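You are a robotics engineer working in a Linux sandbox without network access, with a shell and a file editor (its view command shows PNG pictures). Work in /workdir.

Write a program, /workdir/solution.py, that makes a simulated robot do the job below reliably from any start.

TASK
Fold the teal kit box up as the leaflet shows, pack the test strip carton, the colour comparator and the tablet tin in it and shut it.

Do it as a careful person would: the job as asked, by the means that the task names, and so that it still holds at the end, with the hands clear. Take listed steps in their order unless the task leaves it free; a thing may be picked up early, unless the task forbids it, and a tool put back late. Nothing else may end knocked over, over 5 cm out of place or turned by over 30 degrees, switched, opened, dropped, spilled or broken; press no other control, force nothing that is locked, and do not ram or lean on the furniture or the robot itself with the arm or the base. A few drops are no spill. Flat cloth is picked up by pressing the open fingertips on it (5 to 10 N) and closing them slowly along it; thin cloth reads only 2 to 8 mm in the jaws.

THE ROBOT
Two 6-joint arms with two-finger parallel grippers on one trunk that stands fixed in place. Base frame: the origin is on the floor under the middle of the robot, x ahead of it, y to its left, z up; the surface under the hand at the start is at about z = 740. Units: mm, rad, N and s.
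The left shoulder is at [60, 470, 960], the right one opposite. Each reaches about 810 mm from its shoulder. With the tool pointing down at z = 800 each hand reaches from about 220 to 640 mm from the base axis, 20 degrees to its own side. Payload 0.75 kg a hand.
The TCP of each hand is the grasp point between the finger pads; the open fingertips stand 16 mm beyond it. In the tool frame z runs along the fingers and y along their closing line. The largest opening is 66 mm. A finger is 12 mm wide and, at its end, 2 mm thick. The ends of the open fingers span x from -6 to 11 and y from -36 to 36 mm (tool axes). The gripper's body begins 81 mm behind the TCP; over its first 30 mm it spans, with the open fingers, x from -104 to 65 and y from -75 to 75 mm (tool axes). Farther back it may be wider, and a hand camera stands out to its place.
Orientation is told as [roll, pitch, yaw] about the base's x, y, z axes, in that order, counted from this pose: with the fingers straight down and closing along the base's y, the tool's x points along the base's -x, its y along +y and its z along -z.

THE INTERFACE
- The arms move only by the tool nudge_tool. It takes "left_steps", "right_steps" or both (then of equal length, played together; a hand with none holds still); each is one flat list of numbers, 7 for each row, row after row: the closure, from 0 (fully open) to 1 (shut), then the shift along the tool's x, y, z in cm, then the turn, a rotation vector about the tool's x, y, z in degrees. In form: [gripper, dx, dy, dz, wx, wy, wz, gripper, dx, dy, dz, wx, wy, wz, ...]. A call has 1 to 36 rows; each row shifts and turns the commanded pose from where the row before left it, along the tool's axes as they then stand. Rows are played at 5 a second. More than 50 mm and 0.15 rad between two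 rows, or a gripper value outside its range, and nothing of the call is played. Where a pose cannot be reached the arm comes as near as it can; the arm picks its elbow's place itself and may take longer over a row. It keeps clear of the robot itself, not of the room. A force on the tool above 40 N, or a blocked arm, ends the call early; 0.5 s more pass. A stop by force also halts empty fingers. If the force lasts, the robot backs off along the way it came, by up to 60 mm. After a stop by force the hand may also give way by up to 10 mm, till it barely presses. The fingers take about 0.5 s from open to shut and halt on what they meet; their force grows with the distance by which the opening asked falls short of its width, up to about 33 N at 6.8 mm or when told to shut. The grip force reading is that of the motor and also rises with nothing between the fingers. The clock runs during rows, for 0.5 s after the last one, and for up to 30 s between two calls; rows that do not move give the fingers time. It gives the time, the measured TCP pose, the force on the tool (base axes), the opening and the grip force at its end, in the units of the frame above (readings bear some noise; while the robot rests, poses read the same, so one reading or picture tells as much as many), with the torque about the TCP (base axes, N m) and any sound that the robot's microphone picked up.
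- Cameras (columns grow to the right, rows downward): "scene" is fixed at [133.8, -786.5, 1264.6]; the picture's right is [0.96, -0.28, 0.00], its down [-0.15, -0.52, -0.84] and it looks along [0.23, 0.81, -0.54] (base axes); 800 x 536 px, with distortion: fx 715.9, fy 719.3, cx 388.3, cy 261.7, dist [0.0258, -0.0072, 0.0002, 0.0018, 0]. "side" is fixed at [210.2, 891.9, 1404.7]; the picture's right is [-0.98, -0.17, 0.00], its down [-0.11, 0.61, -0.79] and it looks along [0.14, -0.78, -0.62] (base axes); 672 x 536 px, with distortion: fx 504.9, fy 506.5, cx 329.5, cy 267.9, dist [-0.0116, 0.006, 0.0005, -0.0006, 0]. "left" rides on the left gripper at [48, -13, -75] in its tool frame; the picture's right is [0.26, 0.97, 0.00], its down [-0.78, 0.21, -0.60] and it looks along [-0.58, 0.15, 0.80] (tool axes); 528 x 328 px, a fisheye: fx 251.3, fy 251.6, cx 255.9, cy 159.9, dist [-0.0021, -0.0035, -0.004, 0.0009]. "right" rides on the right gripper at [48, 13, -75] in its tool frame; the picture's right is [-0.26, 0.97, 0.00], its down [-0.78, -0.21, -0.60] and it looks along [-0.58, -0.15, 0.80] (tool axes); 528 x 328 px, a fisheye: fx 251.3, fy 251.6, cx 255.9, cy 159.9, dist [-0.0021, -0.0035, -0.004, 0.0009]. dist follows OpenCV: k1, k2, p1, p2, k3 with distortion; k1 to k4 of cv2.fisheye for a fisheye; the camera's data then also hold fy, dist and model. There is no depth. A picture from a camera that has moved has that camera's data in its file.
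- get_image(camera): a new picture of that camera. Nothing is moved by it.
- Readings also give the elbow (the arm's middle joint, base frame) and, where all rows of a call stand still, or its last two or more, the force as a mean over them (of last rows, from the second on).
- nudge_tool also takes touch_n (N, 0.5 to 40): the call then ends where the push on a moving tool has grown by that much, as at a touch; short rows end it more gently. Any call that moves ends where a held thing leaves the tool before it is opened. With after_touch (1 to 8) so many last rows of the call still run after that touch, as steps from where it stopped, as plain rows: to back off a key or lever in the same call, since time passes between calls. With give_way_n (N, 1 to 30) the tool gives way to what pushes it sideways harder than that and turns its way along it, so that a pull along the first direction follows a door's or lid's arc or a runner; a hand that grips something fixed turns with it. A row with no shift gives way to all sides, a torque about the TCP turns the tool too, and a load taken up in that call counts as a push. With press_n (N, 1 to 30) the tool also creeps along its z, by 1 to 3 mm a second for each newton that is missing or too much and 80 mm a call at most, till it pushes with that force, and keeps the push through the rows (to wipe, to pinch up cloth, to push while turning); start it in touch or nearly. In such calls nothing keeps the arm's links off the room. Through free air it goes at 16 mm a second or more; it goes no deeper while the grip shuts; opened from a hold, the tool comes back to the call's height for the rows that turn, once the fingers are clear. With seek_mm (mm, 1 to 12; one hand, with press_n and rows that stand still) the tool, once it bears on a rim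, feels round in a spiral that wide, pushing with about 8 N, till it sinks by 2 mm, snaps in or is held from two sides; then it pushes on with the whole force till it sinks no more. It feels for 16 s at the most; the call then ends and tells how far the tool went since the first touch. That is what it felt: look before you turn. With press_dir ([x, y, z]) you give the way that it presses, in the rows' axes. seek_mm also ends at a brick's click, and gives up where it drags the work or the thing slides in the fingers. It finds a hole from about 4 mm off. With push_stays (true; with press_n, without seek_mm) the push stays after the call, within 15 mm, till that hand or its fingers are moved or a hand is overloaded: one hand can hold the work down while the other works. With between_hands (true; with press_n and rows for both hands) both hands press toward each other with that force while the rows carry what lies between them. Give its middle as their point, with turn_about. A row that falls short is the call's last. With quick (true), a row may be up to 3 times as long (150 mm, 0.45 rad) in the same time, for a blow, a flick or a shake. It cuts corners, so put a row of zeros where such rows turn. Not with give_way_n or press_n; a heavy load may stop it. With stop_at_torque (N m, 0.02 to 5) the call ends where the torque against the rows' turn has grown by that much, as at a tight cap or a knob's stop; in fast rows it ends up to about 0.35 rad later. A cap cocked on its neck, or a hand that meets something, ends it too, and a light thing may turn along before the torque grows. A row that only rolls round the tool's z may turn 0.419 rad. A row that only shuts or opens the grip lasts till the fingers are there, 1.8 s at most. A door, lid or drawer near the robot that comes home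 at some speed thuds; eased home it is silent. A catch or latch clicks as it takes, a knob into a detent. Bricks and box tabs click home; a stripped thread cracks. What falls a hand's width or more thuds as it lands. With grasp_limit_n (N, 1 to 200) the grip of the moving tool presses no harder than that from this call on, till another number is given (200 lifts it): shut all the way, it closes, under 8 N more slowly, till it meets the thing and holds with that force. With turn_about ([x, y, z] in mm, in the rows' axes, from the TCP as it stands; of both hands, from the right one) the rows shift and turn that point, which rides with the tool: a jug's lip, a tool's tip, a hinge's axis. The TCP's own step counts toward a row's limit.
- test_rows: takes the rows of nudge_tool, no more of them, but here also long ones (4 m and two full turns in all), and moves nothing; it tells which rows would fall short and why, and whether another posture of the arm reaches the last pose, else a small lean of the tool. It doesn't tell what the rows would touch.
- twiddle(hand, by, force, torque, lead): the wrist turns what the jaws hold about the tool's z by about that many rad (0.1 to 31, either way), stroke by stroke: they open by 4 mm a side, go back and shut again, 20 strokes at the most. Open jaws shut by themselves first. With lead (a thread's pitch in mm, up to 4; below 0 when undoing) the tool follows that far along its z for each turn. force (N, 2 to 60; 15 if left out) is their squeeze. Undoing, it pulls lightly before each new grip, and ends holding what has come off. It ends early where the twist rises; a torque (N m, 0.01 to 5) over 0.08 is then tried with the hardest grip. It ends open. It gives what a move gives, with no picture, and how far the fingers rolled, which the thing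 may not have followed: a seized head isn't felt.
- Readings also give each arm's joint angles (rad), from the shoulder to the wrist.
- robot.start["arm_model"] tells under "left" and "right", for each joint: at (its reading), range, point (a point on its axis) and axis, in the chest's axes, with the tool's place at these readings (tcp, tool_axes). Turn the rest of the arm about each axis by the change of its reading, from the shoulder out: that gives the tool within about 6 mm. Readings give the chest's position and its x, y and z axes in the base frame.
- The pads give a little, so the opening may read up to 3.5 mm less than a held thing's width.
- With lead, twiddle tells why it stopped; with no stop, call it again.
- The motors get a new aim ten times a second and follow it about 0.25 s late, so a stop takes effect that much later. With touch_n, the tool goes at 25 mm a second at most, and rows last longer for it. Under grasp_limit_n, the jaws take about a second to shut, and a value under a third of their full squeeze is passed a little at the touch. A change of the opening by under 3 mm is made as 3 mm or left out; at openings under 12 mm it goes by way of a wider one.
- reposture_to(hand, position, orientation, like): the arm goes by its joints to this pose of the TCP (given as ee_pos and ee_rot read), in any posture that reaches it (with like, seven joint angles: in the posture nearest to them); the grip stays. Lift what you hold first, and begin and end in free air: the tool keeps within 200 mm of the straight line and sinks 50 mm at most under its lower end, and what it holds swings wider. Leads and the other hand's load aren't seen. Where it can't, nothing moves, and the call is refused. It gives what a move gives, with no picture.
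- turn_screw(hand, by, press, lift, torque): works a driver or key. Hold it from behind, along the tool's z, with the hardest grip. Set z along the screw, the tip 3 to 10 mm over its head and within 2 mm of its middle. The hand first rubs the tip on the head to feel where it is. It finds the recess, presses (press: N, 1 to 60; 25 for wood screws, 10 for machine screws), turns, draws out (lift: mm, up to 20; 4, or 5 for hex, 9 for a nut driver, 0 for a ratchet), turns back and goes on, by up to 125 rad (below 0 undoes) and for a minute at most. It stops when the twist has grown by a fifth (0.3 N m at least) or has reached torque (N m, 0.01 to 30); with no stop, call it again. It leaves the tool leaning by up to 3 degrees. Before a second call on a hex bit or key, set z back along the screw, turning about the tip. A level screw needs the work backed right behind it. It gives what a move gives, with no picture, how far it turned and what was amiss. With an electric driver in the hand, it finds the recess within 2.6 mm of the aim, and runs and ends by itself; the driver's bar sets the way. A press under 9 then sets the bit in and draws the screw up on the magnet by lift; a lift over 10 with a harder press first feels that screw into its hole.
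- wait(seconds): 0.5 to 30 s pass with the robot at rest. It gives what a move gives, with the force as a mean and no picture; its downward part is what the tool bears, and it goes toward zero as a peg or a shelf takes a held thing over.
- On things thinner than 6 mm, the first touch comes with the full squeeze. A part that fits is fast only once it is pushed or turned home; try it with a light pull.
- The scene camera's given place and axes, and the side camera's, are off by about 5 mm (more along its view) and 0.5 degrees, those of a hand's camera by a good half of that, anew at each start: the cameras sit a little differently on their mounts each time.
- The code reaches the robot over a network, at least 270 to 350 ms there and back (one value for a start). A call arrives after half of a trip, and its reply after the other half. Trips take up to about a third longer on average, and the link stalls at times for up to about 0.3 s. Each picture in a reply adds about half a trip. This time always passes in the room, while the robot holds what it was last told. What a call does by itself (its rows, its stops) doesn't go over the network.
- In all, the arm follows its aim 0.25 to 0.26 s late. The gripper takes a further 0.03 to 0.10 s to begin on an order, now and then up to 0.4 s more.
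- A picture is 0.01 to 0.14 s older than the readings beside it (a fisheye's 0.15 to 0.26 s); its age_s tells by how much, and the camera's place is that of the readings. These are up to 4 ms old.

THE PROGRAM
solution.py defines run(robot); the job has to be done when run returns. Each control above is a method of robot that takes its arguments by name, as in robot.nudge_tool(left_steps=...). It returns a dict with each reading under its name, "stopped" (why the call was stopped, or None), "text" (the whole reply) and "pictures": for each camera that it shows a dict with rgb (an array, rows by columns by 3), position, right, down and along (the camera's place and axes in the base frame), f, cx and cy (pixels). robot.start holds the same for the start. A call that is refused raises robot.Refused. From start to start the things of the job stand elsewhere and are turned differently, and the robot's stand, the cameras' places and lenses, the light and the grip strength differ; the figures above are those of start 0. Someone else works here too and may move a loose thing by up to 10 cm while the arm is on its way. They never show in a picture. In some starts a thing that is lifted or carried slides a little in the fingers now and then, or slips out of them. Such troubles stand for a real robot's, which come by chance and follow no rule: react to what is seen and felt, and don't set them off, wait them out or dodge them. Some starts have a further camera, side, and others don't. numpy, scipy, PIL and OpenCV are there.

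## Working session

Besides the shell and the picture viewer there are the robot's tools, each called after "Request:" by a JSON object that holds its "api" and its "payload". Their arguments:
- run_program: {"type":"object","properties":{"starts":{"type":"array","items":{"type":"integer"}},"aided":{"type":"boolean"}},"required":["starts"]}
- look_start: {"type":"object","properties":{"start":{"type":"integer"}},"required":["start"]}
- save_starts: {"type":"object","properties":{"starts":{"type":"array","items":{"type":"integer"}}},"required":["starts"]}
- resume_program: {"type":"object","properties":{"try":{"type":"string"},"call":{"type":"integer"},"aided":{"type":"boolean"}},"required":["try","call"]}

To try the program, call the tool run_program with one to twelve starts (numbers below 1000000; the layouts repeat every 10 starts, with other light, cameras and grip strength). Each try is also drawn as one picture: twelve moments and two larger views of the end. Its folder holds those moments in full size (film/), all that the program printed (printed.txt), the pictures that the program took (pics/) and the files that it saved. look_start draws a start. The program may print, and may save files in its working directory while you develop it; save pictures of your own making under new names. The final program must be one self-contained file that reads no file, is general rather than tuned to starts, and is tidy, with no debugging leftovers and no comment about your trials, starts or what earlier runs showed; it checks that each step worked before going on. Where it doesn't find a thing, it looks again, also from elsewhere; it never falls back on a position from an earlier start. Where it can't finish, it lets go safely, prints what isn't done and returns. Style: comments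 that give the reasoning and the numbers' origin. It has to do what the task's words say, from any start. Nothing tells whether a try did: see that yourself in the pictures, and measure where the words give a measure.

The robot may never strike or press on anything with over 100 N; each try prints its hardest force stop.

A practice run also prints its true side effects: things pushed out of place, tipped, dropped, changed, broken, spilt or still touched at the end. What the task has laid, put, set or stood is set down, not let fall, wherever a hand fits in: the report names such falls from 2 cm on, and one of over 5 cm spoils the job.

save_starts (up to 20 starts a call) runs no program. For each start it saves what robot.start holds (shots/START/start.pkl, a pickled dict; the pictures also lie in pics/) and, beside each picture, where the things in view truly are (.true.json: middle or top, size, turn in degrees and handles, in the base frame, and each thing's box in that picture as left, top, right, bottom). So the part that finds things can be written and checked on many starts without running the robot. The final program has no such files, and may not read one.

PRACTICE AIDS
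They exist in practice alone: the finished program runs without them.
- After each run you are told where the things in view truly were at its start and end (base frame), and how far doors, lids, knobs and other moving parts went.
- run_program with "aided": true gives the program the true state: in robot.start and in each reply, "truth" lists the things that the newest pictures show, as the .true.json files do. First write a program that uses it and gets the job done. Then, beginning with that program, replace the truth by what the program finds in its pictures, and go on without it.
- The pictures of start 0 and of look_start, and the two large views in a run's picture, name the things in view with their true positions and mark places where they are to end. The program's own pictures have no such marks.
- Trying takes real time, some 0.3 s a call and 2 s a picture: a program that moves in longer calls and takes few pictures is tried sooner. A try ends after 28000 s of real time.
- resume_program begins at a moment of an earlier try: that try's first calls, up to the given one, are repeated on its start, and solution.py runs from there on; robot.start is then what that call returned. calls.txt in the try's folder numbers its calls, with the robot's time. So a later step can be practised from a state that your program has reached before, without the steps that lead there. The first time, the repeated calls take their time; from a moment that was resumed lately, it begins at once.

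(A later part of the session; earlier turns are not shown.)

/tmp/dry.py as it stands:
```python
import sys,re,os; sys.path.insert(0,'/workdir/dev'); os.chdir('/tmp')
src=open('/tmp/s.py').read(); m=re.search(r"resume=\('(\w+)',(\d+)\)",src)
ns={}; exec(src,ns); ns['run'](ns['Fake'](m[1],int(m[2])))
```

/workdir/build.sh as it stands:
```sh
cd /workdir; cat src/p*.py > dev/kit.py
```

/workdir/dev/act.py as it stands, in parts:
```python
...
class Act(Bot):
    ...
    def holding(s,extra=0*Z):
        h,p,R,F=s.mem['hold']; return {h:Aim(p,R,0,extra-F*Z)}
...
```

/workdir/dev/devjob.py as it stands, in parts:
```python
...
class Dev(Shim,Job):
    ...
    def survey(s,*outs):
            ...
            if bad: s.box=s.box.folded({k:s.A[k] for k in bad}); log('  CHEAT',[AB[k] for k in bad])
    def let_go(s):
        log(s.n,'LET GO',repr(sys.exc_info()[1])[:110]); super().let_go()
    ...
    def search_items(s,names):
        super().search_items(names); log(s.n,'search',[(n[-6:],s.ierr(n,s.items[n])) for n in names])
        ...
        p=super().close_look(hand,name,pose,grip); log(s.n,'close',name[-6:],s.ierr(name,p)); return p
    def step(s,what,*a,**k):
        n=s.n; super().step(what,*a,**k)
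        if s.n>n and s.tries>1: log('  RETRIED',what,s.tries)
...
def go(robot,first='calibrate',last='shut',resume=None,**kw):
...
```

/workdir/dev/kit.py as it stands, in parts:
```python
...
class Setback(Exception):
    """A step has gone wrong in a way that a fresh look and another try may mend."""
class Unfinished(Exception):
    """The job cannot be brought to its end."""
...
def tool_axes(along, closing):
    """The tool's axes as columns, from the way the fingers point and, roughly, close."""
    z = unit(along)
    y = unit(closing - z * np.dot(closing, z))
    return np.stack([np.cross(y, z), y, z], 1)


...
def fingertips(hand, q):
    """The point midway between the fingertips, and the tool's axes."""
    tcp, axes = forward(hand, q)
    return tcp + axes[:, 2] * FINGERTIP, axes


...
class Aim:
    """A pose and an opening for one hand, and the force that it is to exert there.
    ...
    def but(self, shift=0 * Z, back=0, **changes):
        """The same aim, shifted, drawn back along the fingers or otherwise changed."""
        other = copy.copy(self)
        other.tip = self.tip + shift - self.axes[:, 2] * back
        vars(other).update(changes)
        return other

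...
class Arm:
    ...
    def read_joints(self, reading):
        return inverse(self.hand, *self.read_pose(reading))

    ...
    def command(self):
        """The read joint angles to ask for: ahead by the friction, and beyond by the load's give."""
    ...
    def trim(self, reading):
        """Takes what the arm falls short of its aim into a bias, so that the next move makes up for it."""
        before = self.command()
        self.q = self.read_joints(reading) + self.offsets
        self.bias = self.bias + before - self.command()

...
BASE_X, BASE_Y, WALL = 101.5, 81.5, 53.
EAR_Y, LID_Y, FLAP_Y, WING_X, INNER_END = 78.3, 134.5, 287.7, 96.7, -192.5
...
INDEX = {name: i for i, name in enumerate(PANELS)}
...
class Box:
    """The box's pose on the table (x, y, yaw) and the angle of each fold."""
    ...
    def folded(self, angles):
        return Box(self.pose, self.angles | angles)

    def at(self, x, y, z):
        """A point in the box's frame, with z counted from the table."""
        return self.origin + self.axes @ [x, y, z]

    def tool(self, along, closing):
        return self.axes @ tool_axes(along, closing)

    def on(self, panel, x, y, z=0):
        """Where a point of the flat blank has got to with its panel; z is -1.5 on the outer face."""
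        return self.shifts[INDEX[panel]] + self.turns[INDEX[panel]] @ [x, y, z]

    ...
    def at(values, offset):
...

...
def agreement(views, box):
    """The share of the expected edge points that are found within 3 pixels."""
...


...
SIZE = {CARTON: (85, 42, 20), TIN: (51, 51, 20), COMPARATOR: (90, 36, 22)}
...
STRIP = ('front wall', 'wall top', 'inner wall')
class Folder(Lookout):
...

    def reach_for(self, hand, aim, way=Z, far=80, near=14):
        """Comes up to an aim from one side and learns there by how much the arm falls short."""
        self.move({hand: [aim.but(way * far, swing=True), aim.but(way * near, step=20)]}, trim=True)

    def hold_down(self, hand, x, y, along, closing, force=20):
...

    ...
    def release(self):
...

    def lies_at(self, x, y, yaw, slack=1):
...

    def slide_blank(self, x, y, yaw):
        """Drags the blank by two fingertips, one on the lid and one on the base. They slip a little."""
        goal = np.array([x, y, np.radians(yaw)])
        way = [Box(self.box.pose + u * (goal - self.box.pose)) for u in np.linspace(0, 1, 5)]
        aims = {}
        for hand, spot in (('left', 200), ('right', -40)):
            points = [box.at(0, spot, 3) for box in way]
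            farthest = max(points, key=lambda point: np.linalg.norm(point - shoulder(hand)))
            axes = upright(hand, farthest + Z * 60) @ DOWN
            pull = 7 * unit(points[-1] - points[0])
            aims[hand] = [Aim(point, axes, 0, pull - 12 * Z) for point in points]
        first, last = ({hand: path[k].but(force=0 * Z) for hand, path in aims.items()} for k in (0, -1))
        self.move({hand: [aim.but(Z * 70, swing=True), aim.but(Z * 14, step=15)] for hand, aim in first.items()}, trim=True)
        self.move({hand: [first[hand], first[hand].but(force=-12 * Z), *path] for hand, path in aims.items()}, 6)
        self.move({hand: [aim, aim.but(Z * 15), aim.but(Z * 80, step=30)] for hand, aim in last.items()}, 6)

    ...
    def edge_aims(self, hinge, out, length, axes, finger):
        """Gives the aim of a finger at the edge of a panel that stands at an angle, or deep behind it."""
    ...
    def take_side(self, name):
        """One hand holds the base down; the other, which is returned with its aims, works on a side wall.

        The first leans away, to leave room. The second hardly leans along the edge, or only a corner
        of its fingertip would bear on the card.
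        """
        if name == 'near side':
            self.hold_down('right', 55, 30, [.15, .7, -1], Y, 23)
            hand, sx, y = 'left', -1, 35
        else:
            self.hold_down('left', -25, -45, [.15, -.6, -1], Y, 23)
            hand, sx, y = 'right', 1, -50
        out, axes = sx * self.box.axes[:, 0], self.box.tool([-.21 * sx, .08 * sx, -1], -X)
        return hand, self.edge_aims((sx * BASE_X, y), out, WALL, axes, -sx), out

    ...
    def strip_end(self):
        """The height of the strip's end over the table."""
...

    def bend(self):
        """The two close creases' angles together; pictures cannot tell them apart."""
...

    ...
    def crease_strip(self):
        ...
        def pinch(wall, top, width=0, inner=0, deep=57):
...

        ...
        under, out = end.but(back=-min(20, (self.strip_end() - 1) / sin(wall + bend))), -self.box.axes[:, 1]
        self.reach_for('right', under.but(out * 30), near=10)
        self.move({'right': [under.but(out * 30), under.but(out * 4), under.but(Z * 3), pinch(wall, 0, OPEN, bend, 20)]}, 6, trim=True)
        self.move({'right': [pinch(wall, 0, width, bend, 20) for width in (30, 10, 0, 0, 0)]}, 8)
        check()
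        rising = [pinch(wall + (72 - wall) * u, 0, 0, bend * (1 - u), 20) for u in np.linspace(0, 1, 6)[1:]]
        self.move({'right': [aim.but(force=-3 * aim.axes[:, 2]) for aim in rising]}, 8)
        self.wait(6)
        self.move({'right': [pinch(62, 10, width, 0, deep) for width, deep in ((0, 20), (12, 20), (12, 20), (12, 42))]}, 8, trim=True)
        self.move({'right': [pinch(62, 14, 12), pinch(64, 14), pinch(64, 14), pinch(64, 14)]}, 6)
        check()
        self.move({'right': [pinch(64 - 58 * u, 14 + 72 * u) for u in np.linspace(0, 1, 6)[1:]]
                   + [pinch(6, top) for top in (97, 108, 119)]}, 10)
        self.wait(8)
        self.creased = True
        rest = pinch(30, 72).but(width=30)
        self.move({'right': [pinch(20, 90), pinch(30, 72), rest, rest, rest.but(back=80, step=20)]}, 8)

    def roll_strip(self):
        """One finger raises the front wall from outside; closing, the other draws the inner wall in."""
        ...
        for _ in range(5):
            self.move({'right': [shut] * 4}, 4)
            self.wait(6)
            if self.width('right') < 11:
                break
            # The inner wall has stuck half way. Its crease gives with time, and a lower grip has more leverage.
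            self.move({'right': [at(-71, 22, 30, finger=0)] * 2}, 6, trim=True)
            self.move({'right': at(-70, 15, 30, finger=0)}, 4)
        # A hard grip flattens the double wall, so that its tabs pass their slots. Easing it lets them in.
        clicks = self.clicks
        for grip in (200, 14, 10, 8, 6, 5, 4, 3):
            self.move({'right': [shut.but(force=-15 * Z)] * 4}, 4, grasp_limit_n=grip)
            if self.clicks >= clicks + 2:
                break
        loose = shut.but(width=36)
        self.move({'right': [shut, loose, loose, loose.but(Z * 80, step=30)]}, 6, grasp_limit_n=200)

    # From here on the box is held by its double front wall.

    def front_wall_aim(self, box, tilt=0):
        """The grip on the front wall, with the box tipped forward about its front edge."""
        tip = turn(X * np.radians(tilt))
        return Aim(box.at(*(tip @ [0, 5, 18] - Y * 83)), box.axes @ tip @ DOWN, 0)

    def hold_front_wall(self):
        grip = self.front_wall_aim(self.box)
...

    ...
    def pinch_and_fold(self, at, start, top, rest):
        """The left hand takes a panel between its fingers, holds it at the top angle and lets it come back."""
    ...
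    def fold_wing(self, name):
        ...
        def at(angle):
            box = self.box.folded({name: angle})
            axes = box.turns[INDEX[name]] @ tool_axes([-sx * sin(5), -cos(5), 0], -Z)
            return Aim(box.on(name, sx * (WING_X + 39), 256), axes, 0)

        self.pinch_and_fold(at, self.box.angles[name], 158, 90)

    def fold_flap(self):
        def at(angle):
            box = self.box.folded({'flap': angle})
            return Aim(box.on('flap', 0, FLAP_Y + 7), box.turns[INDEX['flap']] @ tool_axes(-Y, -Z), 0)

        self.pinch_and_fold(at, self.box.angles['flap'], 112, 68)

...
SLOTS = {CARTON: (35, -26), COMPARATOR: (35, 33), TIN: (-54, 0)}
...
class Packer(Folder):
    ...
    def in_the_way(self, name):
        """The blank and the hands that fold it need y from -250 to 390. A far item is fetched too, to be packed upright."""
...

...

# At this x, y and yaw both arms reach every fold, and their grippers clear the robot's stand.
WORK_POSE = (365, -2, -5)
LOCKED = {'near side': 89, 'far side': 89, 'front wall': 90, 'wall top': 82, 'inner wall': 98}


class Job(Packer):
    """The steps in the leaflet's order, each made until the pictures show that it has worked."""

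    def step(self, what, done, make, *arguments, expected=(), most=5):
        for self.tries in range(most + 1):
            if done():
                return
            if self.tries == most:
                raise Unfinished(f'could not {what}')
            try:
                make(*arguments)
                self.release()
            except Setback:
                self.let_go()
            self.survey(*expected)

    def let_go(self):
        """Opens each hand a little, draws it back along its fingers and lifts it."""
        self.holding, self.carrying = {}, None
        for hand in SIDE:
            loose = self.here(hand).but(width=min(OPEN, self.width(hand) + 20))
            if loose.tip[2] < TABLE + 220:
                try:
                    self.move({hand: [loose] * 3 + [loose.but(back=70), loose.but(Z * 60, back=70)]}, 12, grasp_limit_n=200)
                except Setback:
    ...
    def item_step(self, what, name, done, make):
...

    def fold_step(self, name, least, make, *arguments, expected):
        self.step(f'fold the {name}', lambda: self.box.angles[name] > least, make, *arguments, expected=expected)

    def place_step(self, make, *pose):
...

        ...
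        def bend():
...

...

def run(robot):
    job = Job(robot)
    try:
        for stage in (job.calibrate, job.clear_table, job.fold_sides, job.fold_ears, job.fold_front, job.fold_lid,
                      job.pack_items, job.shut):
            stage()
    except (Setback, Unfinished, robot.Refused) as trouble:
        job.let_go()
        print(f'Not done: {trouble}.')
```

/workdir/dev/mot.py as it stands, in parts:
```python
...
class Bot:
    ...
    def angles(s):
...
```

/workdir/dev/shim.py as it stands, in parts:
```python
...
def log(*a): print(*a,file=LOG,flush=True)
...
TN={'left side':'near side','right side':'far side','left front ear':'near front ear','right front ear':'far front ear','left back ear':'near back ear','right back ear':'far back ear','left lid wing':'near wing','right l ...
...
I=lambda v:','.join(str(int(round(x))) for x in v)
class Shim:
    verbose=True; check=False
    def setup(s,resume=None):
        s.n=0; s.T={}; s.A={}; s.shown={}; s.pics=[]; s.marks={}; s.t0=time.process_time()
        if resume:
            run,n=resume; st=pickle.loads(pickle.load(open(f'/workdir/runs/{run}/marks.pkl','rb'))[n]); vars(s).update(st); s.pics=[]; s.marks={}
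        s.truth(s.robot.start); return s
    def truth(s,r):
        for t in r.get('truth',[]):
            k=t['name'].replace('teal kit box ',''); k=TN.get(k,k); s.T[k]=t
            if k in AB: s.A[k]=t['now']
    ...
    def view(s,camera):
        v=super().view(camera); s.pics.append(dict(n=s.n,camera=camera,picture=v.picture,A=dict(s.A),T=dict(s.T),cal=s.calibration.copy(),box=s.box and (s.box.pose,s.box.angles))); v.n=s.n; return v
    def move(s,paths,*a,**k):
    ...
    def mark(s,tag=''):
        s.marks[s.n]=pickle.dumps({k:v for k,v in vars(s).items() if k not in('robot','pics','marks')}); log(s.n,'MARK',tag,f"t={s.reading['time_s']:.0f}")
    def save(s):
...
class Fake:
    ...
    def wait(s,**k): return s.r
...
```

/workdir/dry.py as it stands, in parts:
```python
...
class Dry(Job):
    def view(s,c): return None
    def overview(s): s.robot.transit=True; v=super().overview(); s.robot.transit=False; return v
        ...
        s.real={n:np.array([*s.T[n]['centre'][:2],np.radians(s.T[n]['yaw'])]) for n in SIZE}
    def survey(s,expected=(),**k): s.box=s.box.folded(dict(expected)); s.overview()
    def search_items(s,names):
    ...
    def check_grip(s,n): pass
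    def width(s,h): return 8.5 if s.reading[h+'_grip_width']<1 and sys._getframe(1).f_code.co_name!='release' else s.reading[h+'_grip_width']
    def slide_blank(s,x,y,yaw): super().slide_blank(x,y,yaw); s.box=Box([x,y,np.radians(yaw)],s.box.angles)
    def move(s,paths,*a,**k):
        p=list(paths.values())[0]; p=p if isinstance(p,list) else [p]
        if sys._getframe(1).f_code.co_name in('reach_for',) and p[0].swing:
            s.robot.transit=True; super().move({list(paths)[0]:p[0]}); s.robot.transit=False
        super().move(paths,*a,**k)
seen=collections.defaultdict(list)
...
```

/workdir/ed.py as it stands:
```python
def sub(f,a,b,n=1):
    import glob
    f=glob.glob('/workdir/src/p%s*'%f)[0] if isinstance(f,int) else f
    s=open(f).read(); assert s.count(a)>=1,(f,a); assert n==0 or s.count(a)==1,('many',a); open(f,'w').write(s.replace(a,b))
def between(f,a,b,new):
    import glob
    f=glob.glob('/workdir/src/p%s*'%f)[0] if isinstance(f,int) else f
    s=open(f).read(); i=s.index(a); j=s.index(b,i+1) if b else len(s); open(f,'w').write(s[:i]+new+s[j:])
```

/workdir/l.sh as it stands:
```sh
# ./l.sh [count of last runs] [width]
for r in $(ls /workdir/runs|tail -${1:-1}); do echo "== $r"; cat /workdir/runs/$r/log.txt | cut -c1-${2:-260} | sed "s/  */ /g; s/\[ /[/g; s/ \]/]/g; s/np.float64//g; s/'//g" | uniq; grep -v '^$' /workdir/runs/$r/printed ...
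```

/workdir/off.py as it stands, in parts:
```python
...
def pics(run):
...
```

Request:
{"api": "resume_program", "payload": {"try": "050_start0", "call": 241, "aided": true}}

```text
start 0: the program ran to its end; ended at 811 s after 4 calls; force stops 0; side effects: none; picture: runs/051_start0/film.png
truly, at the start (base frame, mm): teal kit box middle [334.0, 2.0, 741.0], turned -17.0 degrees; test strip carton middle [312.0, -346.0, 750.0], turned 74.0 degrees; teal kit box inside top [334.0, 4.0, 743.0], turned -17.0 degrees; colour comparator middle [425.0, 517.0, 751.0], turned 155.0 degrees; tablet tin middle [423.0, -353.0, 750.0], turned -89.0 degrees; teal kit box lid middle [395.0, 204.0, 741.0], turned to 0.0 degrees (shut 90.0, open 0.0); teal kit box back wall middle [365.0, 106.0, 741.0], turned to -0.0 degrees (shut 90.0, open 0.0); teal kit box left lid wing middle [284.0, 242.0, 741.0], turned to 0.0 degrees (shut 90.0, open 0.0); teal kit box right lid wing middle [509.0, 173.0, 741.0], turned to 0.0 degrees (shut 90.0, open 0.0); teal kit box lid flap middle [424.0, 298.0, 741.0], turned to 0.0 degrees (shut 90.0, open 0.0); teal kit box left back ear middle [243.0, 143.0, 741.0], turned to 0.0 degrees (shut 90.0, open 0.0); teal kit box right back ear middle [487.0, 68.0, 741.0], turned to 0.0 degrees (shut 90.0, open 0.0); teal kit box wall top middle [293.0, -130.0, 741.0], turned to -0.0 degrees (shut 90.0, open 0.0); teal kit box inner wall middle [284.0, -158.0, 741.0], turned to -0.0 degrees (shut 90.0, open 0.0); teal kit box front wall middle [302.0, -101.0, 741.0], turned to -0.0 degrees (shut 90.0, open 0.0); teal kit box left side middle [211.0, 40.0, 741.0], turned to 0.0 degrees (shut 90.0, open 0.0)
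truly, at the end (base frame, mm): teal kit box middle [368.0, 2.0, 741.0], turned -8.0 degrees; test strip carton middle [312.0, -346.0, 750.0], turned 74.0 degrees; teal kit box inside top [369.0, 4.0, 743.0], turned -8.0 degrees; colour comparator middle [425.0, 517.0, 751.0], turned 155.0 degrees; tablet tin middle [423.0, -353.0, 750.0], turned -89.0 degrees; teal kit box wall top middle [357.0, -76.0, 795.0], turned to 80.5 degrees (shut 90.0, open 0.0); teal kit box inner wall middle [357.0, -72.0, 770.0], turned to 98.6 degrees (shut 90.0, open 0.0); teal kit box front wall middle [356.0, -79.0, 768.0], turned to 89.5 degrees (shut 90.0, open 0.0); teal kit box left front ear middle [285.0, -65.0, 769.0], turned to 89.6 degrees (shut 90.0, open 0.0); teal kit box right front ear middle [429.0, -86.0, 769.0], turned to 89.6 degrees (shut 90.0, open 0.0); teal kit box left side middle [267.0, 17.0, 768.0], turned to 88.7 degrees (shut 90.0, open 0.0); teal kit box right side middle [469.0, -13.0, 768.0], turned to 88.7 degrees (shut 90.0, open 0.0); teal kit box left back ear middle [308.0, 92.0, 769.0], turned to 86.7 degrees (shut 90.0, open 0.0); teal kit box right back ear middle [452.0, 69.0, 769.0], turned to 89.3 degrees (shut 90.0, open 0.0); teal kit box back wall middle [384.0, 109.0, 741.0], turned to -0.0 degrees (shut 90.0, open 0.0); teal kit box lid middle [399.0, 211.0, 741.0], turned to 0.0 degrees (shut 90.0, open 0.0)
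truly, parts that move: teal kit box lid turns from 90 (shut) to 0 (open) degrees: 0 at the start, -0.2 to 0 on the way, 0 at the end; teal kit box back wall turns from 90 (shut) to 0 (open) degrees: -0 at the start, -0 to 1.2 on the way, -0 at the end; teal kit box left lid wing turns from 90 (shut) to 0 (open) degrees: 0 at the start, 0 to 0.2 on the way, 0.2 at the end; teal kit box right lid wing turns from 90 (shut) to 0 (open) degrees: 0 at the start, 0 to 0.3 on the way, 0.3 at the end; teal kit box lid flap turns from 90 (shut) to 0 (open) degrees: 0 at the start, 0 to 0 on the way, 0 at the end; teal kit box left back ear turns from 90 (shut) to 0 (open) degrees: 0 at the start, 0 to 86.9 on the way, 86.7 at the end; teal kit box right back ear turns from 90 (shut) to 0 (open) degrees: 0 at the start, 0 to 89.5 on the way, 89.3 at the end; teal kit box wall top turns from 90 (shut) to 0 (open) degrees: -0 at the start, -1.2 to 95.6 on the way, 80.5 at the end
```

```bash
cd /workdir; ./l.sh 1
```

```text
== 051_start0
242 reach_for:891 r p=-4,-79,62 e=-4,-3,-5 w=50 
243 run:9 r p=-2,-75,57 e=-2,1,0 w=50 WT=80
 f 0 {front wall: 89.6, wall top: 79.8, inner wall: 99.3}
244 NOTE heard click, click
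244 run:9 r p=-2,-75,57 e=-2,1,0 w=50 
 f 5 {front wall: 89.8, wall top: 80.4, inner wall: 98.7}
245 run:11 r p=-1,-75,117 e=-1,1,0 w=50 
{front wall: 89.5, wall top: 80.5, inner wall: 98.6}
cpu 0 calls 245
```

```bash
cd /workdir; python3 - <<'E'
from ed import *
sub(5,"""        self.move({'right': [pinch(62, 10, width, 0, deep) for width, deep in ((0, 20), (12, 20), (12, 20), (12, 42))]}, 8, trim=True)
        self.move({'right': [pinch(62, 14, 12), pinch(64, 14), pinch(64, 14), pinch(64, 14)]}, 6)
""","""        self.move({'right': [pinch(62, 10, width, 0, deep) for width, deep in ((0, 20), (26, 20), (26, 20), (26, 54))]}, 8, trim=True)
        self.move({'right': pinch(62, 14, 26)}, 2, trim=True)
        self.move({'right': [pinch(62, 14, 12), pinch(64, 14), pinch(64, 14), pinch(64, 14)]}, 6)
""")
between(5,"        # A hard grip flattens the double wall","    # From here on the box is held",
'''        self.ease_tabs_in()

    def ease_tabs_in(self):
        """A hard grip flattens the double wall, so that its tabs pass their slots. Easing it lets them in."""
        shut = self.front_wall_aim(self.box).but(Z * -2)
        for grip in (200, 14, 10, 8, 6, 5, 4, 3):
            self.move({'right': [shut.but(force=-15 * Z)] * 4}, 4, grasp_limit_n=grip)
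        loose = shut.but(width=36)
        self.move({'right': [shut, loose, loose, loose.but(Z * 80, step=30)]}, 6, grasp_limit_n=200)

    def press_tabs(self):
        """A push on the wall top drives the tabs home, each with a click."""
        top = Aim(self.box.at(0, -76, 57), self.box.tool(-Z, -X), 50)
        self.reach_for('right', top, near=10)
        self.move({'right': [top, top.but(force=-18 * Z)]}, 4)
        self.wait(4)
        self.move({'right': [top, top.but(Z * 10), top.but(Z * 60, step=30)]}, 4)
        self.pressed = True
        if self.clicks < 2:
            self.hold_front_wall()
            del self.holding['right']
            self.ease_tabs_in()

''')
sub(5,"""    def reach_for(self, hand, aim, way=Z, far=80, near=14):
        \"\"\"Comes up to an aim from one side and learns there by how much the arm falls short.\"\"\"
        self.move({hand: [aim.but(way * far, swing=True), aim.but(way * near, step=20)]}, trim=True)
""","""    creased = pressed = False       # what the front wall's pictures cannot tell

    def reach_for(self, hand, aim, way=Z, far=80, near=14):
        \"\"\"Comes up to an aim from one side and learns there by how much the arm falls short.\"\"\"
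        self.move({hand: aim.but(way * far, swing=True)})
        self.check_unmoved()
        self.move({hand: aim.but(way * near)}, 20, trim=True)
        self.check_unmoved()

    def check_unmoved(self):
        \"\"\"Someone may have moved the box since it was last seen, unless a hand holds it.\"\"\"
        if not self.holding and agreement([self.view('scene')], self.box) < .4:
            raise Setback('the box has been moved')
""")
sub(5,"""        self.move({hand: [aim.but(Z * 70, swing=True), aim.but(Z * 14, step=15)] for hand, aim in first.items()}, trim=True)
""","""        self.move({hand: [aim.but(Z * 70, swing=True), aim.but(Z * 14, step=15)] for hand, aim in first.items()}, trim=True)
        self.check_unmoved()
""")
sub(5,"('right', -40)","('right', -25)")
sub(1,"""        before = self.command()
        self.q = self.read_joints(reading) + self.offsets
""","""        before, reached = self.command(), self.read_joints(reading) + self.offsets
        self.miss = np.linalg.norm(fingertips(self.hand, reached)[0] - fingertips(self.hand, self.q)[0])
        if self.miss > 22:
            raise Setback(f'something is in the way of the {self.hand} hand')
        self.q = reached
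""")
between(7,'# At this x, y and yaw','    def let_go(',
'''# At this x, y and yaw both arms reach every fold, and their grippers clear the robot's stand.
WORK_POSE = (365, -2, -5)
# The angles that the creases spring back to, at 0.6 of those at which they were held.
PRISED, CREASED, UNROLLED = (dict(zip(STRIP, angles)) for angles in ((1, 7, 8), (25, 60, 10), (52, 50, 62)))
LOCKED = {'near side': 89, 'far side': 89, 'front wall': 90, 'wall top': 84, 'inner wall': 96}
LID_OPEN = {'back wall': 39, 'lid': 0}


class Job(Packer):
    """The steps in the leaflet's order, each made until the pictures show that it has worked."""

    def step(self, what, done, make, *outcomes, before=None, most=5):
        """Makes a step until it is done. After each try, the box is measured for the outcomes that it may have had."""
        for tries in itertools.count():
            if done():
                return
            if tries == most:
                raise Unfinished(f'could not {what}')
            if before:
                before()
            self.tries = tries
            try:
                make()
                self.release()
            except Setback:
                self.let_go()
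            self.survey(*outcomes)

''')
between(7,'    def fold_step(','def run(',
'''    def place_step(self, *pose, slack=1):
        """The second and later tries are allowed more slack, since the box need only be within reach."""
        make = self.shift_box if self.box.angles['front wall'] > 78 else self.slide_blank
        self.tries = 0
        self.step('bring the box within reach', lambda: self.lies_at(*pose, slack + self.tries / 2), lambda: make(*pose))

    def box_step(self, what, done, make, *outcomes, pose=WORK_POSE, slack=2, most=5):
        self.step(what, done, make, *outcomes, before=lambda: self.place_step(*pose, slack=slack), most=most)

    def fold_step(self, name, least, make, outcome, **options):
        self.box_step(f'fold the {name}', lambda: self.box.angles[name] > least, lambda: make(name), outcome, **options)

    def clear_table(self):
        self.search_items(SIZE)
        for name in SIZE:
            self.item_step('set aside', name, lambda name: not self.in_the_way(name), self.set_aside)

    def fold_sides(self):
        # The near side needs table under the finger, and room for the wrist before the robot's stand.
        # The far side needs the right arm well bent.
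        farther, nearer = (max(412, (self.table_edge or 265) + 177), -2, -8), (340, -25, -8)
        for name, pose in (('near side', farther), ('far side', nearer)):
            self.fold_step(name, 11, self.prise_side, {name: 22}, pose=pose, slack=1)
            self.fold_step(name, 70, self.fold_side, {name: 80}, pose=pose)

    def fold_ears(self):
        for name in ('far front ear', 'near front ear', 'far back ear', 'near back ear'):
            self.fold_step(name, 75, self.fold_ear, {name: 90}, slack=1.5)

    def fold_front(self):
        def stands():       # let go, the front wall springs back to about 50 degrees unless its tabs are in their slots
            return self.box.angles['front wall'] > 78

        self.box_step('lift the front wall', lambda: self.strip_end() > 8, self.prise_strip, PRISED, slack=1.5)
        self.box_step('crease the front wall', lambda: self.creased and self.bend() > 45, self.crease_strip, CREASED)
        self.box_step('lock the front wall', lambda: stands() and self.pressed and self.clicks >= 2,
                      lambda: self.press_tabs() if stands() else self.roll_strip(), LOCKED, UNROLLED, most=9)
        self.box = self.box.folded(LOCKED)

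    def fold_wings(self):
        for name in ('near wing', 'far wing'):
            self.fold_step(name, 84, self.fold_wing, {'back wall': self.box.angles['back wall'], name: 90})

    def fold_lid(self):
        self.box_step('raise the back wall', lambda: self.box.angles['back wall'] > 30, self.raise_back_wall, LID_OPEN, slack=1)
        self.fold_wings()
        self.fold_step('flap', 50, self.fold_flap, LID_OPEN | {'flap': 65})

    def pack_items(self):
        for name in SLOTS:
            self.item_step('pack', name, self.is_packed, self.pack)

    def shut(self):
        self.box_step('shut the lid', lambda: self.box.angles['back wall'] + self.box.angles['lid'] > 175, self.shut_lid,
                      {'back wall': 90, 'lid': 90, 'flap': 90}, {'back wall': 42, 'lid': 20, 'flap': 85}, slack=1)


''')
sub(5,"def fold_flap(self):","def fold_flap(self, name):")
sub(5,"""            box = self.box.folded({'flap': angle})
            return Aim(box.on('flap', 0, FLAP_Y + 7), box.turns[INDEX['flap']] @ tool_axes(-Y, -Z), 0)

        self.pinch_and_fold(at, self.box.angles['flap'], 112, 68)""","""            box = self.box.folded({name: angle})
            return Aim(box.on(name, 0, FLAP_Y + 7), box.turns[INDEX[name]] @ tool_axes(-Y, -Z), 0)

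        self.pinch_and_fold(at, self.box.angles[name], 112, 68)""")
D='/workdir/dev/devjob.py'
between(D,'    def step(s,what','STAGES','''    def step(s,what,done,make,*a,**k):
        c=[0]
        def m(): c[0]+=1; make()
        super().step(what,done,m,*a,**k)
        if c[0]>1+('lock' in what or 'within' in what): log('  RETRIED',what,c[0])
    def trim(s,*hands):
        try: super().trim(*hands)
        finally:
            for h in hands:
                if getattr(s.arms[h],'miss',0)>13:
                    f=sys._getframe(1)
                    while f.f_code.co_name in('move','reach_for'): f=f.f_back
                    log(s.n,'MISS',h,round(s.arms[h].miss),f.f_code.co_name,f.f_lineno)
    def check_unmoved(s):
        n=len(s.pics); s.lastv=None
        try: super().check_unmoved()
        finally:
            if s.lastv is not None:
                a=agreement([s.lastv],s.box)
                if a<.6: log(s.n,'UNMOVED?',round(a,2))
                else: del s.pics[n:]
            s.lastv=None
''')
S='/workdir/dev/shim.py'
sub(S,"v.n=s.n; return v","v.n=s.n; s.lastv=v; return v")
sub(S,"not in('robot','pics','marks')","not in('robot','pics','marks','lastv')")
sub(S,"k=TN.get(k,k); s.T[k]=t","""k=TN.get(k,k); o=s.T.get(k); s.T[k]=t
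            if o and k in('teal kit box',*SIZE):
                d=np.subtract(t['centre'],o['centre']); busy=s.holding or s.carrying or min(fingertips(h,a.q)[0][2] for h,a in s.arms.items())<775
                if np.linalg.norm(d)>12 and not busy and s.n-o.get('n',0)<3 and not(k=='teal kit box' and s.sliding): log(s.n,'  MOVED',k,I(d),'to',I(t['centre']),round(t['yaw']))
            t['n']=s.n""")
sub(S,"verbose=True; check=False","verbose=True; check=False; sliding=False")
sub('/workdir/dry.py',"def survey(s,expected=(),**k): s.box=s.box.folded(dict(expected)); s.overview()","""def survey(s,*o): s.box=s.box.folded(o[0] if o else {}); s.overview()
    def check_unmoved(s): pass
    def trim(s,*h): pass
    clicks=property(lambda s:2,lambda s,v:None)
    def shift_box(s,x,y,yaw): super().shift_box(x,y,yaw); s.box=Box([x,y,np.radians(yaw)],s.box.angles)""")
sub('/workdir/dry.py',"def width(s,h): return 8.5","def width(s,h): return 2 if sys._getframe(1).f_code.co_name=='check' else 8.5")
sub('/workdir/dry.py',"p[0].swing:\n            s.robot.transit=True; super().move({list(paths)[0]:p[0]}); s.robot.transit=False\n","p[0].swing:\n            s.robot.transit=True; super().move(paths); s.robot.transit=False; return\n")
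E
sh build.sh; python3 dry.py 0 7 2>&1 | grep -v "release\|easel" | tail -30
```

```text
prise:963 lr gap=16.11 [0, 7]
prise:964 l gap=9.64 [0, 7]
prise:963 lr gap=1.11 [0, 7]
prise:964 r gap=1.45 [0, 7]
overview:825 lr gap=17.41 [0, 7]
fold_ear:1019 r body=4.99 [0, 7]
reach_for:896 l card=13.86 [0, 7]
```

```bash
cd /workdir; python3 - <<'E'
from ed import *
sub(5,"self.box.tool([-.21 * sx, .08 * sx, -1], -X)\n        return hand, self.edge_aims((sx * BASE_X, y), out, WALL, axes, -sx), out","self.box.tool([-.21 * sx, .08 * sx, -1], sx * X)\n        return hand, self.edge_aims((sx * BASE_X, y), out, WALL, axes, 1), out")
sub(5,"self.hold_down('right', 55, 30, [.15, .7, -1], Y, 23)","self.hold_down('right', 55, 25, [.05, .75, -1], Y, 23)")
sub(5,"self.hold_down('left', -25, -45, [.15, -.6, -1], Y, 23)","self.hold_down('left', -25, -40, [.15, -.75, -1], Y, 23)")
E
sh build.sh; python3 dry.py 0 2>&1 | grep -v "release\|easel" | tail -30; sed -n '825p;963,964p;1019p' dev/kit.py
```

```text
prise:963 lr gap=16.71 [0]
prise:964 r gap=12.58 [0]
fold_ear:1019 r body=4.99 [0]
reach_for:896 l card=13.86 [0]
        return self.look_from({hand: self.perch(hand) for hand in SIDE if hand not in self.holding}) + [self.view('scene')]
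        self.move({hand: at(0, inward=push, down=down), **self.bracing(out * .5 * push)}, 3)
        self.move({hand: [at(a, inward=push, onward=lift * (1 + a / 40)) for a in range(0, top + 1, 5)]}, 6)
        self.move({hand: [at(start, 34, top_x), at(start, 16, 103), at(start, 0, 102), at(start, 0, 102)]}, 10)
```

```bash
cd /workdir; cat > solution.py <<'E'
import sys; sys.path.insert(0,'/workdir/dev')
from devjob import *
def run(robot): go(robot,verbose=0)
E
cp solution.py dev/stub_all.py
```

```text
(no output)
```

Request:
{"api": "run_program", "payload": {"starts": [7,13,14,16], "aided": true}}

```text
start 7: the program ran to its end; ended at 1491 s after 527 calls; force stops 0; side effects: none; picture: runs/052_start7/film.png
truly, at the start (base frame, mm): teal kit box middle [390.0, -102.0, 741.0], turned -8.0 degrees; test strip carton middle [604.0, -270.0, 750.0], turned 143.0 degrees; teal kit box inside top [390.0, -100.0, 743.0], turned -8.0 degrees; colour comparator middle [507.0, 349.0, 751.0], turned -95.0 degrees; tablet tin middle [379.0, -441.0, 750.0], turned -24.0 degrees; teal kit box inner wall middle [366.0, -268.0, 741.0], turned to -0.0 degrees (shut 90.0, open 0.0); teal kit box wall top middle [370.0, -239.0, 741.0], turned to -0.0 degrees (shut 90.0, open 0.0); teal kit box front wall middle [374.0, -209.0, 741.0], turned to -0.0 degrees (shut 90.0, open 0.0); teal kit box back wall middle [405.0, 5.0, 741.0], turned to -0.0 degrees (shut 90.0, open 0.0); teal kit box left back ear middle [278.0, 23.0, 741.0], turned to 0.0 degrees (shut 90.0, open 0.0); teal kit box left lid wing middle [304.0, 127.0, 741.0], turned to 0.0 degrees (shut 90.0, open 0.0); teal kit box lid middle [420.0, 107.0, 741.0], turned to 0.0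 degrees (shut 90.0, open 0.0); teal kit box right front ear middle [501.0, -227.0, 741.0], turned to -0.0 degrees (shut 90.0, open 0.0); teal kit box left front ear middle [248.0, -190.0, 741.0], turned to -0.0 degrees (shut 90.0, open 0.0); teal kit box left side middle [263.0, -84.0, 741.0], turned to 0.0 degrees (shut 90.0, open 0.0); teal kit box lid flap middle [434.0, 205.0, 741.0], turned to 0.0 degrees (shut 90.0, open 0.0)
truly, at the end (base frame, mm): teal kit box middle [358.0, -6.0, 741.0], turned -6.0 degrees; test strip carton middle [391.0, -36.0, 753.0], turned 174.0 degrees; teal kit box inside top [358.0, -5.0, 743.0], turned -6.0 degrees; colour comparator middle [393.0, 23.0, 754.0], turned -6.0 degrees; tablet tin middle [312.0, 1.0, 753.0], turned -23.0 degrees; teal kit box wall top middle [349.0, -84.0, 794.0], turned to 91.8 degrees (shut 90.0, open 0.0); teal kit box front wall middle [349.0, -88.0, 768.0], turned to 89.5 degrees (shut 90.0, open 0.0); teal kit box lid flap middle [350.0, -77.0, 771.0], turned to 85.6 degrees (shut 90.0, open 0.0); teal kit box inner wall middle [350.0, -81.0, 768.0], turned to 88.6 degrees (shut 90.0, open 0.0); teal kit box back wall middle [367.0, 76.0, 768.0], turned to 87.6 degrees (shut 90.0, open 0.0); teal kit box right front ear middle [421.0, -92.0, 768.0], turned to 89.6 degrees (shut 90.0, open 0.0); teal kit box left back ear middle [295.0, 80.0, 768.0], turned to 89.5 degrees (shut 90.0, open 0.0); teal kit box left front ear middle [277.0, -76.0, 768.0], turned to 89.6 degrees (shut 90.0, open 0.0); teal kit box lid middle [359.0, 1.0, 794.0], turned to 92.9 degrees (shut 90.0, open 0.0); teal kit box right back ear middle [439.0, 64.0, 768.0], turned to 89.5 degrees (shut 90.0, open 0.0);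 teal kit box right lid wing middle [455.0, -13.0, 773.0], turned to 88.0 degrees (shut 90.0, open 0.0)
truly, parts that move: teal kit box inner wall turns from 90 (shut) to 0 (open) degrees: -0 at the start, -0 to 109.2 on the way, 88.6 at the end; teal kit box wall top turns from 90 (shut) to 0 (open) degrees: -0 at the start, -0 to 106.8 on the way, 91.8 at the end; teal kit box front wall turns from 90 (shut) to 0 (open) degrees: -0 at the start, -0.1 to 90 on the way, 89.5 at the end; teal kit box back wall turns from 90 (shut) to 0 (open) degrees: -0 at the start, -0.2 to 90.5 on the way, 87.6 at the end; teal kit box left back ear turns from 90 (shut) to 0 (open) degrees: 0 at the start, -2.2 to 147.9 on the way, 89.5 at the end; teal kit box left lid wing turns from 90 (shut) to 0 (open) degrees: 0 at the start, -0.2 to 148.9 on the way, 88.5 at the end; teal kit box lid turns from 90 (shut) to 0 (open) degrees: 0 at the start, -10.4 to 92.9 on the way, 92.9 at the end; teal kit box right front ear turns from 90 (shut) to 0 (open) degrees: -0 at the start, -1.4 to 150.6 on the way, 89.6 at the end

start 13: the program ran to its end; ended at 1535 s after 550 calls; force stops 1, the hardest at 40 N; side effects: none; picture: runs/052_start13/film.png
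truly, at the start (base frame, mm): teal kit box middle [451.0, 79.0, 741.0], turned 11.0 degrees; test strip carton middle [594.0, -320.0, 750.0], turned -121.0 degrees; teal kit box inside top [451.0, 81.0, 743.0], turned 11.0 degrees; colour comparator middle [417.0, 489.0, 751.0], turned -21.0 degrees; tablet tin middle [535.0, -222.0, 750.0], turned -105.0 degrees; teal kit box left front ear middle [347.0, -52.0, 741.0], turned to -0.0 degrees (shut 90.0, open 0.0); teal kit box left back ear middle [305.0, 159.0, 741.0], turned to 0.0 degrees (shut 90.0, open 0.0); teal kit box left side middle [326.0, 54.0, 741.0], turned to 0.0 degrees (shut 90.0, open 0.0); teal kit box wall top middle [479.0, -56.0, 741.0], turned to -0.0 degrees (shut 90.0, open 0.0); teal kit box inner wall middle [484.0, -85.0, 741.0], turned to -0.0 degrees (shut 90.0, open 0.0); teal kit box front wall middle [473.0, -27.0, 741.0], turned to -0.0 degrees (shut 90.0, open 0.0); teal kit box back wall middle [430.0, 185.0, 741.0], turned to -0.0 degrees (shut 90.0, open 0.0); teal kit box left lid wing middle [294.0, 266.0, 741.0], turned to 0.0 degrees (shut 90.0, open 0.0); teal kit box lid middle [410.0, 286.0, 741.0], turned to 0.0 degrees (shut 90.0, open 0.0); teal kit box right back ear middle [556.0, 210.0, 741.0], turned to 0.0 degrees (shut 90.0, open 0.0); teal kit box right side middle [577.0, 104.0, 741.0], turned to 0.0 degrees (shut 90.0, open 0.0)
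truly, at the end (base frame, mm): teal kit box middle [368.0, -8.0, 741.0], turned -5.0 degrees; test strip carton middle [402.0, -37.0, 753.0], turned 175.0 degrees; teal kit box inside top [368.0, -7.0, 743.0], turned -5.0 degrees; colour comparator middle [409.0, 21.0, 754.0], turned -6.0 degrees; tablet tin middle [315.0, -3.0, 753.0], turned -103.0 degrees; teal kit box wall top middle [361.0, -86.0, 794.0], turned to 90.6 degrees (shut 90.0, open 0.0); teal kit box lid flap middle [362.0, -79.0, 773.0], turned to 86.4 degrees (shut 90.0, open 0.0); teal kit box front wall middle [361.0, -90.0, 768.0], turned to 89.5 degrees (shut 90.0, open 0.0); teal kit box back wall middle [376.0, 74.0, 768.0], turned to 87.6 degrees (shut 90.0, open 0.0); teal kit box inner wall middle [361.0, -83.0, 768.0], turned to 89.9 degrees (shut 90.0, open 0.0); teal kit box left back ear middle [303.0, 77.0, 768.0], turned to 89.4 degrees (shut 90.0, open 0.0); teal kit box right front ear middle [433.0, -93.0, 768.0], turned to 89.6 degrees (shut 90.0, open 0.0); teal kit box lid middle [369.0, -1.0, 795.0], turned to 92.1 degrees (shut 90.0, open 0.0); teal kit box left front ear middle [289.0, -80.0, 768.0], turned to 89.6 degrees (shut 90.0, open 0.0); teal kit box right back ear middle [448.0, 63.0, 768.0], turned to 89.4 degrees (shut 90.0, open 0.0); teal kit box left lid wing middle [272.0, 5.0, 775.0], turned to 88.5 degrees (shut 90.0, open 0.0)
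truly, parts that move: teal kit box left front ear turns from 90 (shut) to 0 (open) degrees: -0 at the start, -2.9 to 147.9 on the way, 89.6 at the end; teal kit box left back ear turns from 90 (shut) to 0 (open) degrees: 0 at the start, -2.9 to 148.1 on the way, 89.4 at the end; teal kit box left side turns from 90 (shut) to 0 (open) degrees: 0 at the start, 0 to 136 on the way, 89.3 at the end; teal kit box wall top turns from 90 (shut) to 0 (open) degrees: -0 at the start, -0 to 107.2 on the way, 90.6 at the end; teal kit box inner wall turns from 90 (shut) to 0 (open) degrees: -0 at the start, -0 to 109.6 on the way, 89.9 at the end; teal kit box front wall turns from 90 (shut) to 0 (open) degrees: -0 at the start, -0.1 to 90.1 on the way, 89.5 at the end; teal kit box back wall turns from 90 (shut) to 0 (open) degrees: -0 at the start, -0.1 to 90.5 on the way, 87.6 at the end; teal kit box left lid wing turns from 90 (shut) to 0 (open) degrees: 0 at the start, 0 to 149.9 on the way, 88.5 at the end

start 14: the program ran to its end; ended at 1665 s after 602 calls; force stops 1, the hardest at 40 N; side effects: none; picture: runs/052_start14/film.png
truly, at the start (base frame, mm): teal kit box middle [376.0, -28.0, 741.0], turned -6.0 degrees; test strip carton middle [318.0, -272.0, 750.0], turned -11.0 degrees; teal kit box inside top [376.0, -26.0, 743.0], turned -6.0 degrees; colour comparator middle [326.0, 389.0, 751.0], turned 124.0 degrees; tablet tin middle [527.0, -296.0, 750.0], turned 23.0 degrees; teal kit box inner wall middle [359.0, -194.0, 741.0], turned to -0.0 degrees (shut 90.0, open 0.0); teal kit box wall top middle [362.0, -165.0, 741.0], turned to -0.0 degrees (shut 90.0, open 0.0); teal kit box right front ear middle [493.0,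 -147.0, 741.0], turned to -0.0 degrees (shut 90.0, open 0.0); teal kit box front wall middle [365.0, -135.0, 741.0], turned to -0.0 degrees (shut 90.0, open 0.0); teal kit box back wall middle [387.0, 80.0, 741.0], turned to -0.0 degrees (shut 90.0, open 0.0); teal kit box left back ear middle [259.0, 92.0, 741.0], turned to 0.0 degrees (shut 90.0, open 0.0); teal kit box lid middle [397.0, 183.0, 741.0], turned to 0.0 degrees (shut 90.0, open 0.0); teal kit box left side middle [248.0, -15.0, 741.0], turned to 0.0 degrees (shut 90.0, open 0.0); teal kit box left lid wing middle [280.0, 198.0, 741.0], turned to 0.0 degrees (shut 90.0, open 0.0); teal kit box right back ear middle [514.0, 67.0, 741.0], turned to 0.0 degrees (shut 90.0, open 0.0); teal kit box right side middle [503.0, -40.0, 741.0], turned to 0.0 degrees (shut 90.0, open 0.0)
truly, at the end (base frame, mm): teal kit box middle [374.0, -8.0, 741.0], turned -5.0 degrees; test strip carton middle [406.0, -36.0, 753.0], turned -5.0 degrees; teal kit box inside top [374.0, -6.0, 743.0], turned -5.0 degrees; colour comparator middle [416.0, 21.0, 754.0], turned 175.0 degrees; teal kit box wall top middle [368.0, -86.0, 794.0], turned to 90.5 degrees (shut 90.0, open 0.0); teal kit box front wall middle [367.0, -89.0, 768.0], turned to 89.5 degrees (shut 90.0, open 0.0); teal kit box lid flap middle [368.0, -78.0, 771.0], turned to 85.6 degrees (shut 90.0, open 0.0); teal kit box inner wall middle [368.0, -83.0, 768.0], turned to 90.0 degrees (shut 90.0, open 0.0); teal kit box back wall middle [381.0, 75.0, 768.0], turned to 87.6 degrees (shut 90.0, open 0.0); teal kit box right front ear middle [440.0, -92.0, 768.0], turned to 89.6 degrees (shut 90.0, open 0.0); teal kit box left back ear middle [309.0, 76.0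, 768.0], turned to 89.5 degrees (shut 90.0, open 0.0); teal kit box left front ear middle [296.0, -80.0, 768.0], turned to 89.6 degrees (shut 90.0, open 0.0); teal kit box lid middle [375.0, -1.0, 794.0], turned to 92.8 degrees (shut 90.0, open 0.0); teal kit box right back ear middle [453.0, 64.0, 768.0], turned to 89.5 degrees (shut 90.0, open 0.0); teal kit box right lid wing middle [472.0, -12.0, 773.0], turned to 88.0 degrees (shut 90.0, open 0.0); teal kit box left lid wing middle [278.0, 4.0, 773.0], turned to 89.0 degrees (shut 90.0, open 0.0)
truly, parts that move: teal kit box inner wall turns from 90 (shut) to 0 (open) degrees: -0 at the start, -0 to 109.6 on the way, 90 at the end; teal kit box wall top turns from 90 (shut) to 0 (open) degrees: -0 at the start, -0 to 104.4 on the way, 90.5 at the end; teal kit box right front ear turns from 90 (shut) to 0 (open) degrees: -0 at the start, -0.7 to 150 on the way, 89.6 at the end; teal kit box front wall turns from 90 (shut) to 0 (open) degrees: -0 at the start, -0.1 to 90.4 on the way, 89.5 at the end; teal kit box back wall turns from 90 (shut) to 0 (open) degrees: -0 at the start, -0 to 90.5 on the way, 87.6 at the end; teal kit box left back ear turns from 90 (shut) to 0 (open) degrees: 0 at the start, -2.8 to 148 on the way, 89.5 at the end; teal kit box lid turns from 90 (shut) to 0 (open) degrees: 0 at the start, -8.3 to 92.8 on the way, 92.8 at the end; teal kit box left side turns from 90 (shut) to 0 (open) degrees: 0 at the start, 0 to 135.9 on the way, 89.4 at the end

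start 16: the program ran to its end; ended at 1433 s after 521 calls; force stops 0; side effects: none; picture: runs/052_start16/film.png
truly, at the start (base frame, mm): teal kit box middle [410.0, 38.0, 741.0], turned 9.0 degrees; test strip carton middle [412.0, -226.0, 750.0], turned -16.0 degrees; teal kit box inside top [409.0, 40.0, 743.0], turned 9.0 degrees; colour comparator middle [421.0, 496.0, 751.0], turned -142.0 degrees; tablet tin middle [292.0, -171.0, 750.0], turned -179.0 degrees; teal kit box lid middle [377.0, 247.0, 741.0], turned to 0.0 degrees (shut 90.0, open 0.0); teal kit box back wall middle [393.0, 145.0, 741.0], turned to -0.0 degrees (shut 90.0, open 0.0); teal kit box left lid wing middle [261.0, 232.0, 741.0], turned to 0.0 degrees (shut 90.0, open 0.0); teal kit box lid flap middle [362.0, 344.0, 741.0], turned to 0.0 degrees (shut 90.0, open 0.0); teal kit box left back ear middle [267.0, 125.0, 741.0], turned to 0.0 degrees (shut 90.0, open 0.0); teal kit box right lid wing middle [493.0, 268.0, 741.0], turned to 0.0 degrees (shut 90.0, open 0.0); teal kit box right back ear middle [520.0, 164.0, 741.0], turned to 0.0 degrees (shut 90.0, open 0.0); teal kit box left front ear middle [300.0, -88.0, 741.0], turned to -0.0 degrees (shut 90.0, open 0.0); teal kit box left side middle [283.0, 18.0, 741.0], turned to 0.0 degrees (shut 90.0, open 0.0); teal kit box right side middle [536.0, 58.0, 741.0], turned to 0.0 degrees (shut 90.0, open 0.0); teal kit box front wall middle [426.0, -69.0, 741.0], turned to -0.0 degrees (shut 90.0, open 0.0)
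truly, at the end (base frame, mm): teal kit box middle [367.0, -3.0, 741.0], turned -6.0 degrees; test strip carton middle [398.0, -34.0, 753.0], turned -6.0 degrees; teal kit box inside top [367.0, -2.0, 743.0], turned -6.0 degrees; colour comparator middle [406.0, 27.0, 754.0], turned 173.0 degrees; tablet tin middle [308.0, 4.0, 753.0], turned -177.0 degrees; teal kit box wall top middle [358.0, -81.0, 794.0], turned to 91.1 degrees (shut 90.0, open 0.0); teal kit box back wall middle [376.0, 79.0, 768.0], turned to 87.6 degrees (shut 90.0, open 0.0); teal kit box lid flap middle [359.0, -73.0, 773.0], turned to 86.4 degrees (shut 90.0, open 0.0); teal kit box front wall middle [358.0, -85.0, 768.0], turned to 89.5 degrees (shut 90.0, open 0.0); teal kit box inner wall middle [358.0, -78.0, 768.0], turned to 89.4 degrees (shut 90.0, open 0.0); teal kit box left back ear middle [303.0, 83.0, 768.0], turned to 89.4 degrees (shut 90.0, open 0.0); teal kit box right front ear middle [430.0, -89.0, 768.0], turned to 89.6 degrees (shut 90.0, open 0.0); teal kit box lid middle [367.0, 4.0, 795.0], turned to 92.1 degrees (shut 90.0, open 0.0); teal kit box right back ear middle [447.0, 67.0, 768.0], turned to 89.4 degrees (shut 90.0, open 0.0); teal kit box left front ear middle [286.0, -73.0, 768.0], turned to 89.6 degrees (shut 90.0, open 0.0); teal kit box left lid wing middle [270.0, 11.0, 775.0], turned to 88.3 degrees (shut 90.0, open 0.0)
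truly, parts that move: teal kit box lid turns from 90 (shut) to 0 (open) degrees: 0 at the start, -4.7 to 92.1 on the way, 92.1 at the end; teal kit box back wall turns from 90 (shut) to 0 (open) degrees: -0 at the start, -0 to 90.5 on the way, 87.6 at the end; teal kit box left lid wing turns from 90 (shut) to 0 (open) degrees: 0 at the start, 0 to 149 on the way, 88.3 at the end; teal kit box lid flap turns from 90 (shut) to 0 (open) degrees: 0 at the start, -23 to 109.9 on the way, 86.4 at the end; teal kit box left back ear turns from 90 (shut) to 0 (open) degrees: 0 at the start, -2.7 to 149.4 on the way, 89.4 at the end; teal kit box right lid wing turns from 90 (shut) to 0 (open) degrees: 0 at the start, 0 to 143.6 on the way, 88 at the end; teal kit box right back ear turns from 90 (shut) to 0 (open) degrees: 0 at the start, -0.8 to 150.9 on the way, 89.4 at the end; teal kit box left front ear turns from 90 (shut) to 0 (open) degrees: -0 at the start, -2.7 to 148.2 on the way, 89.6 at the end
```

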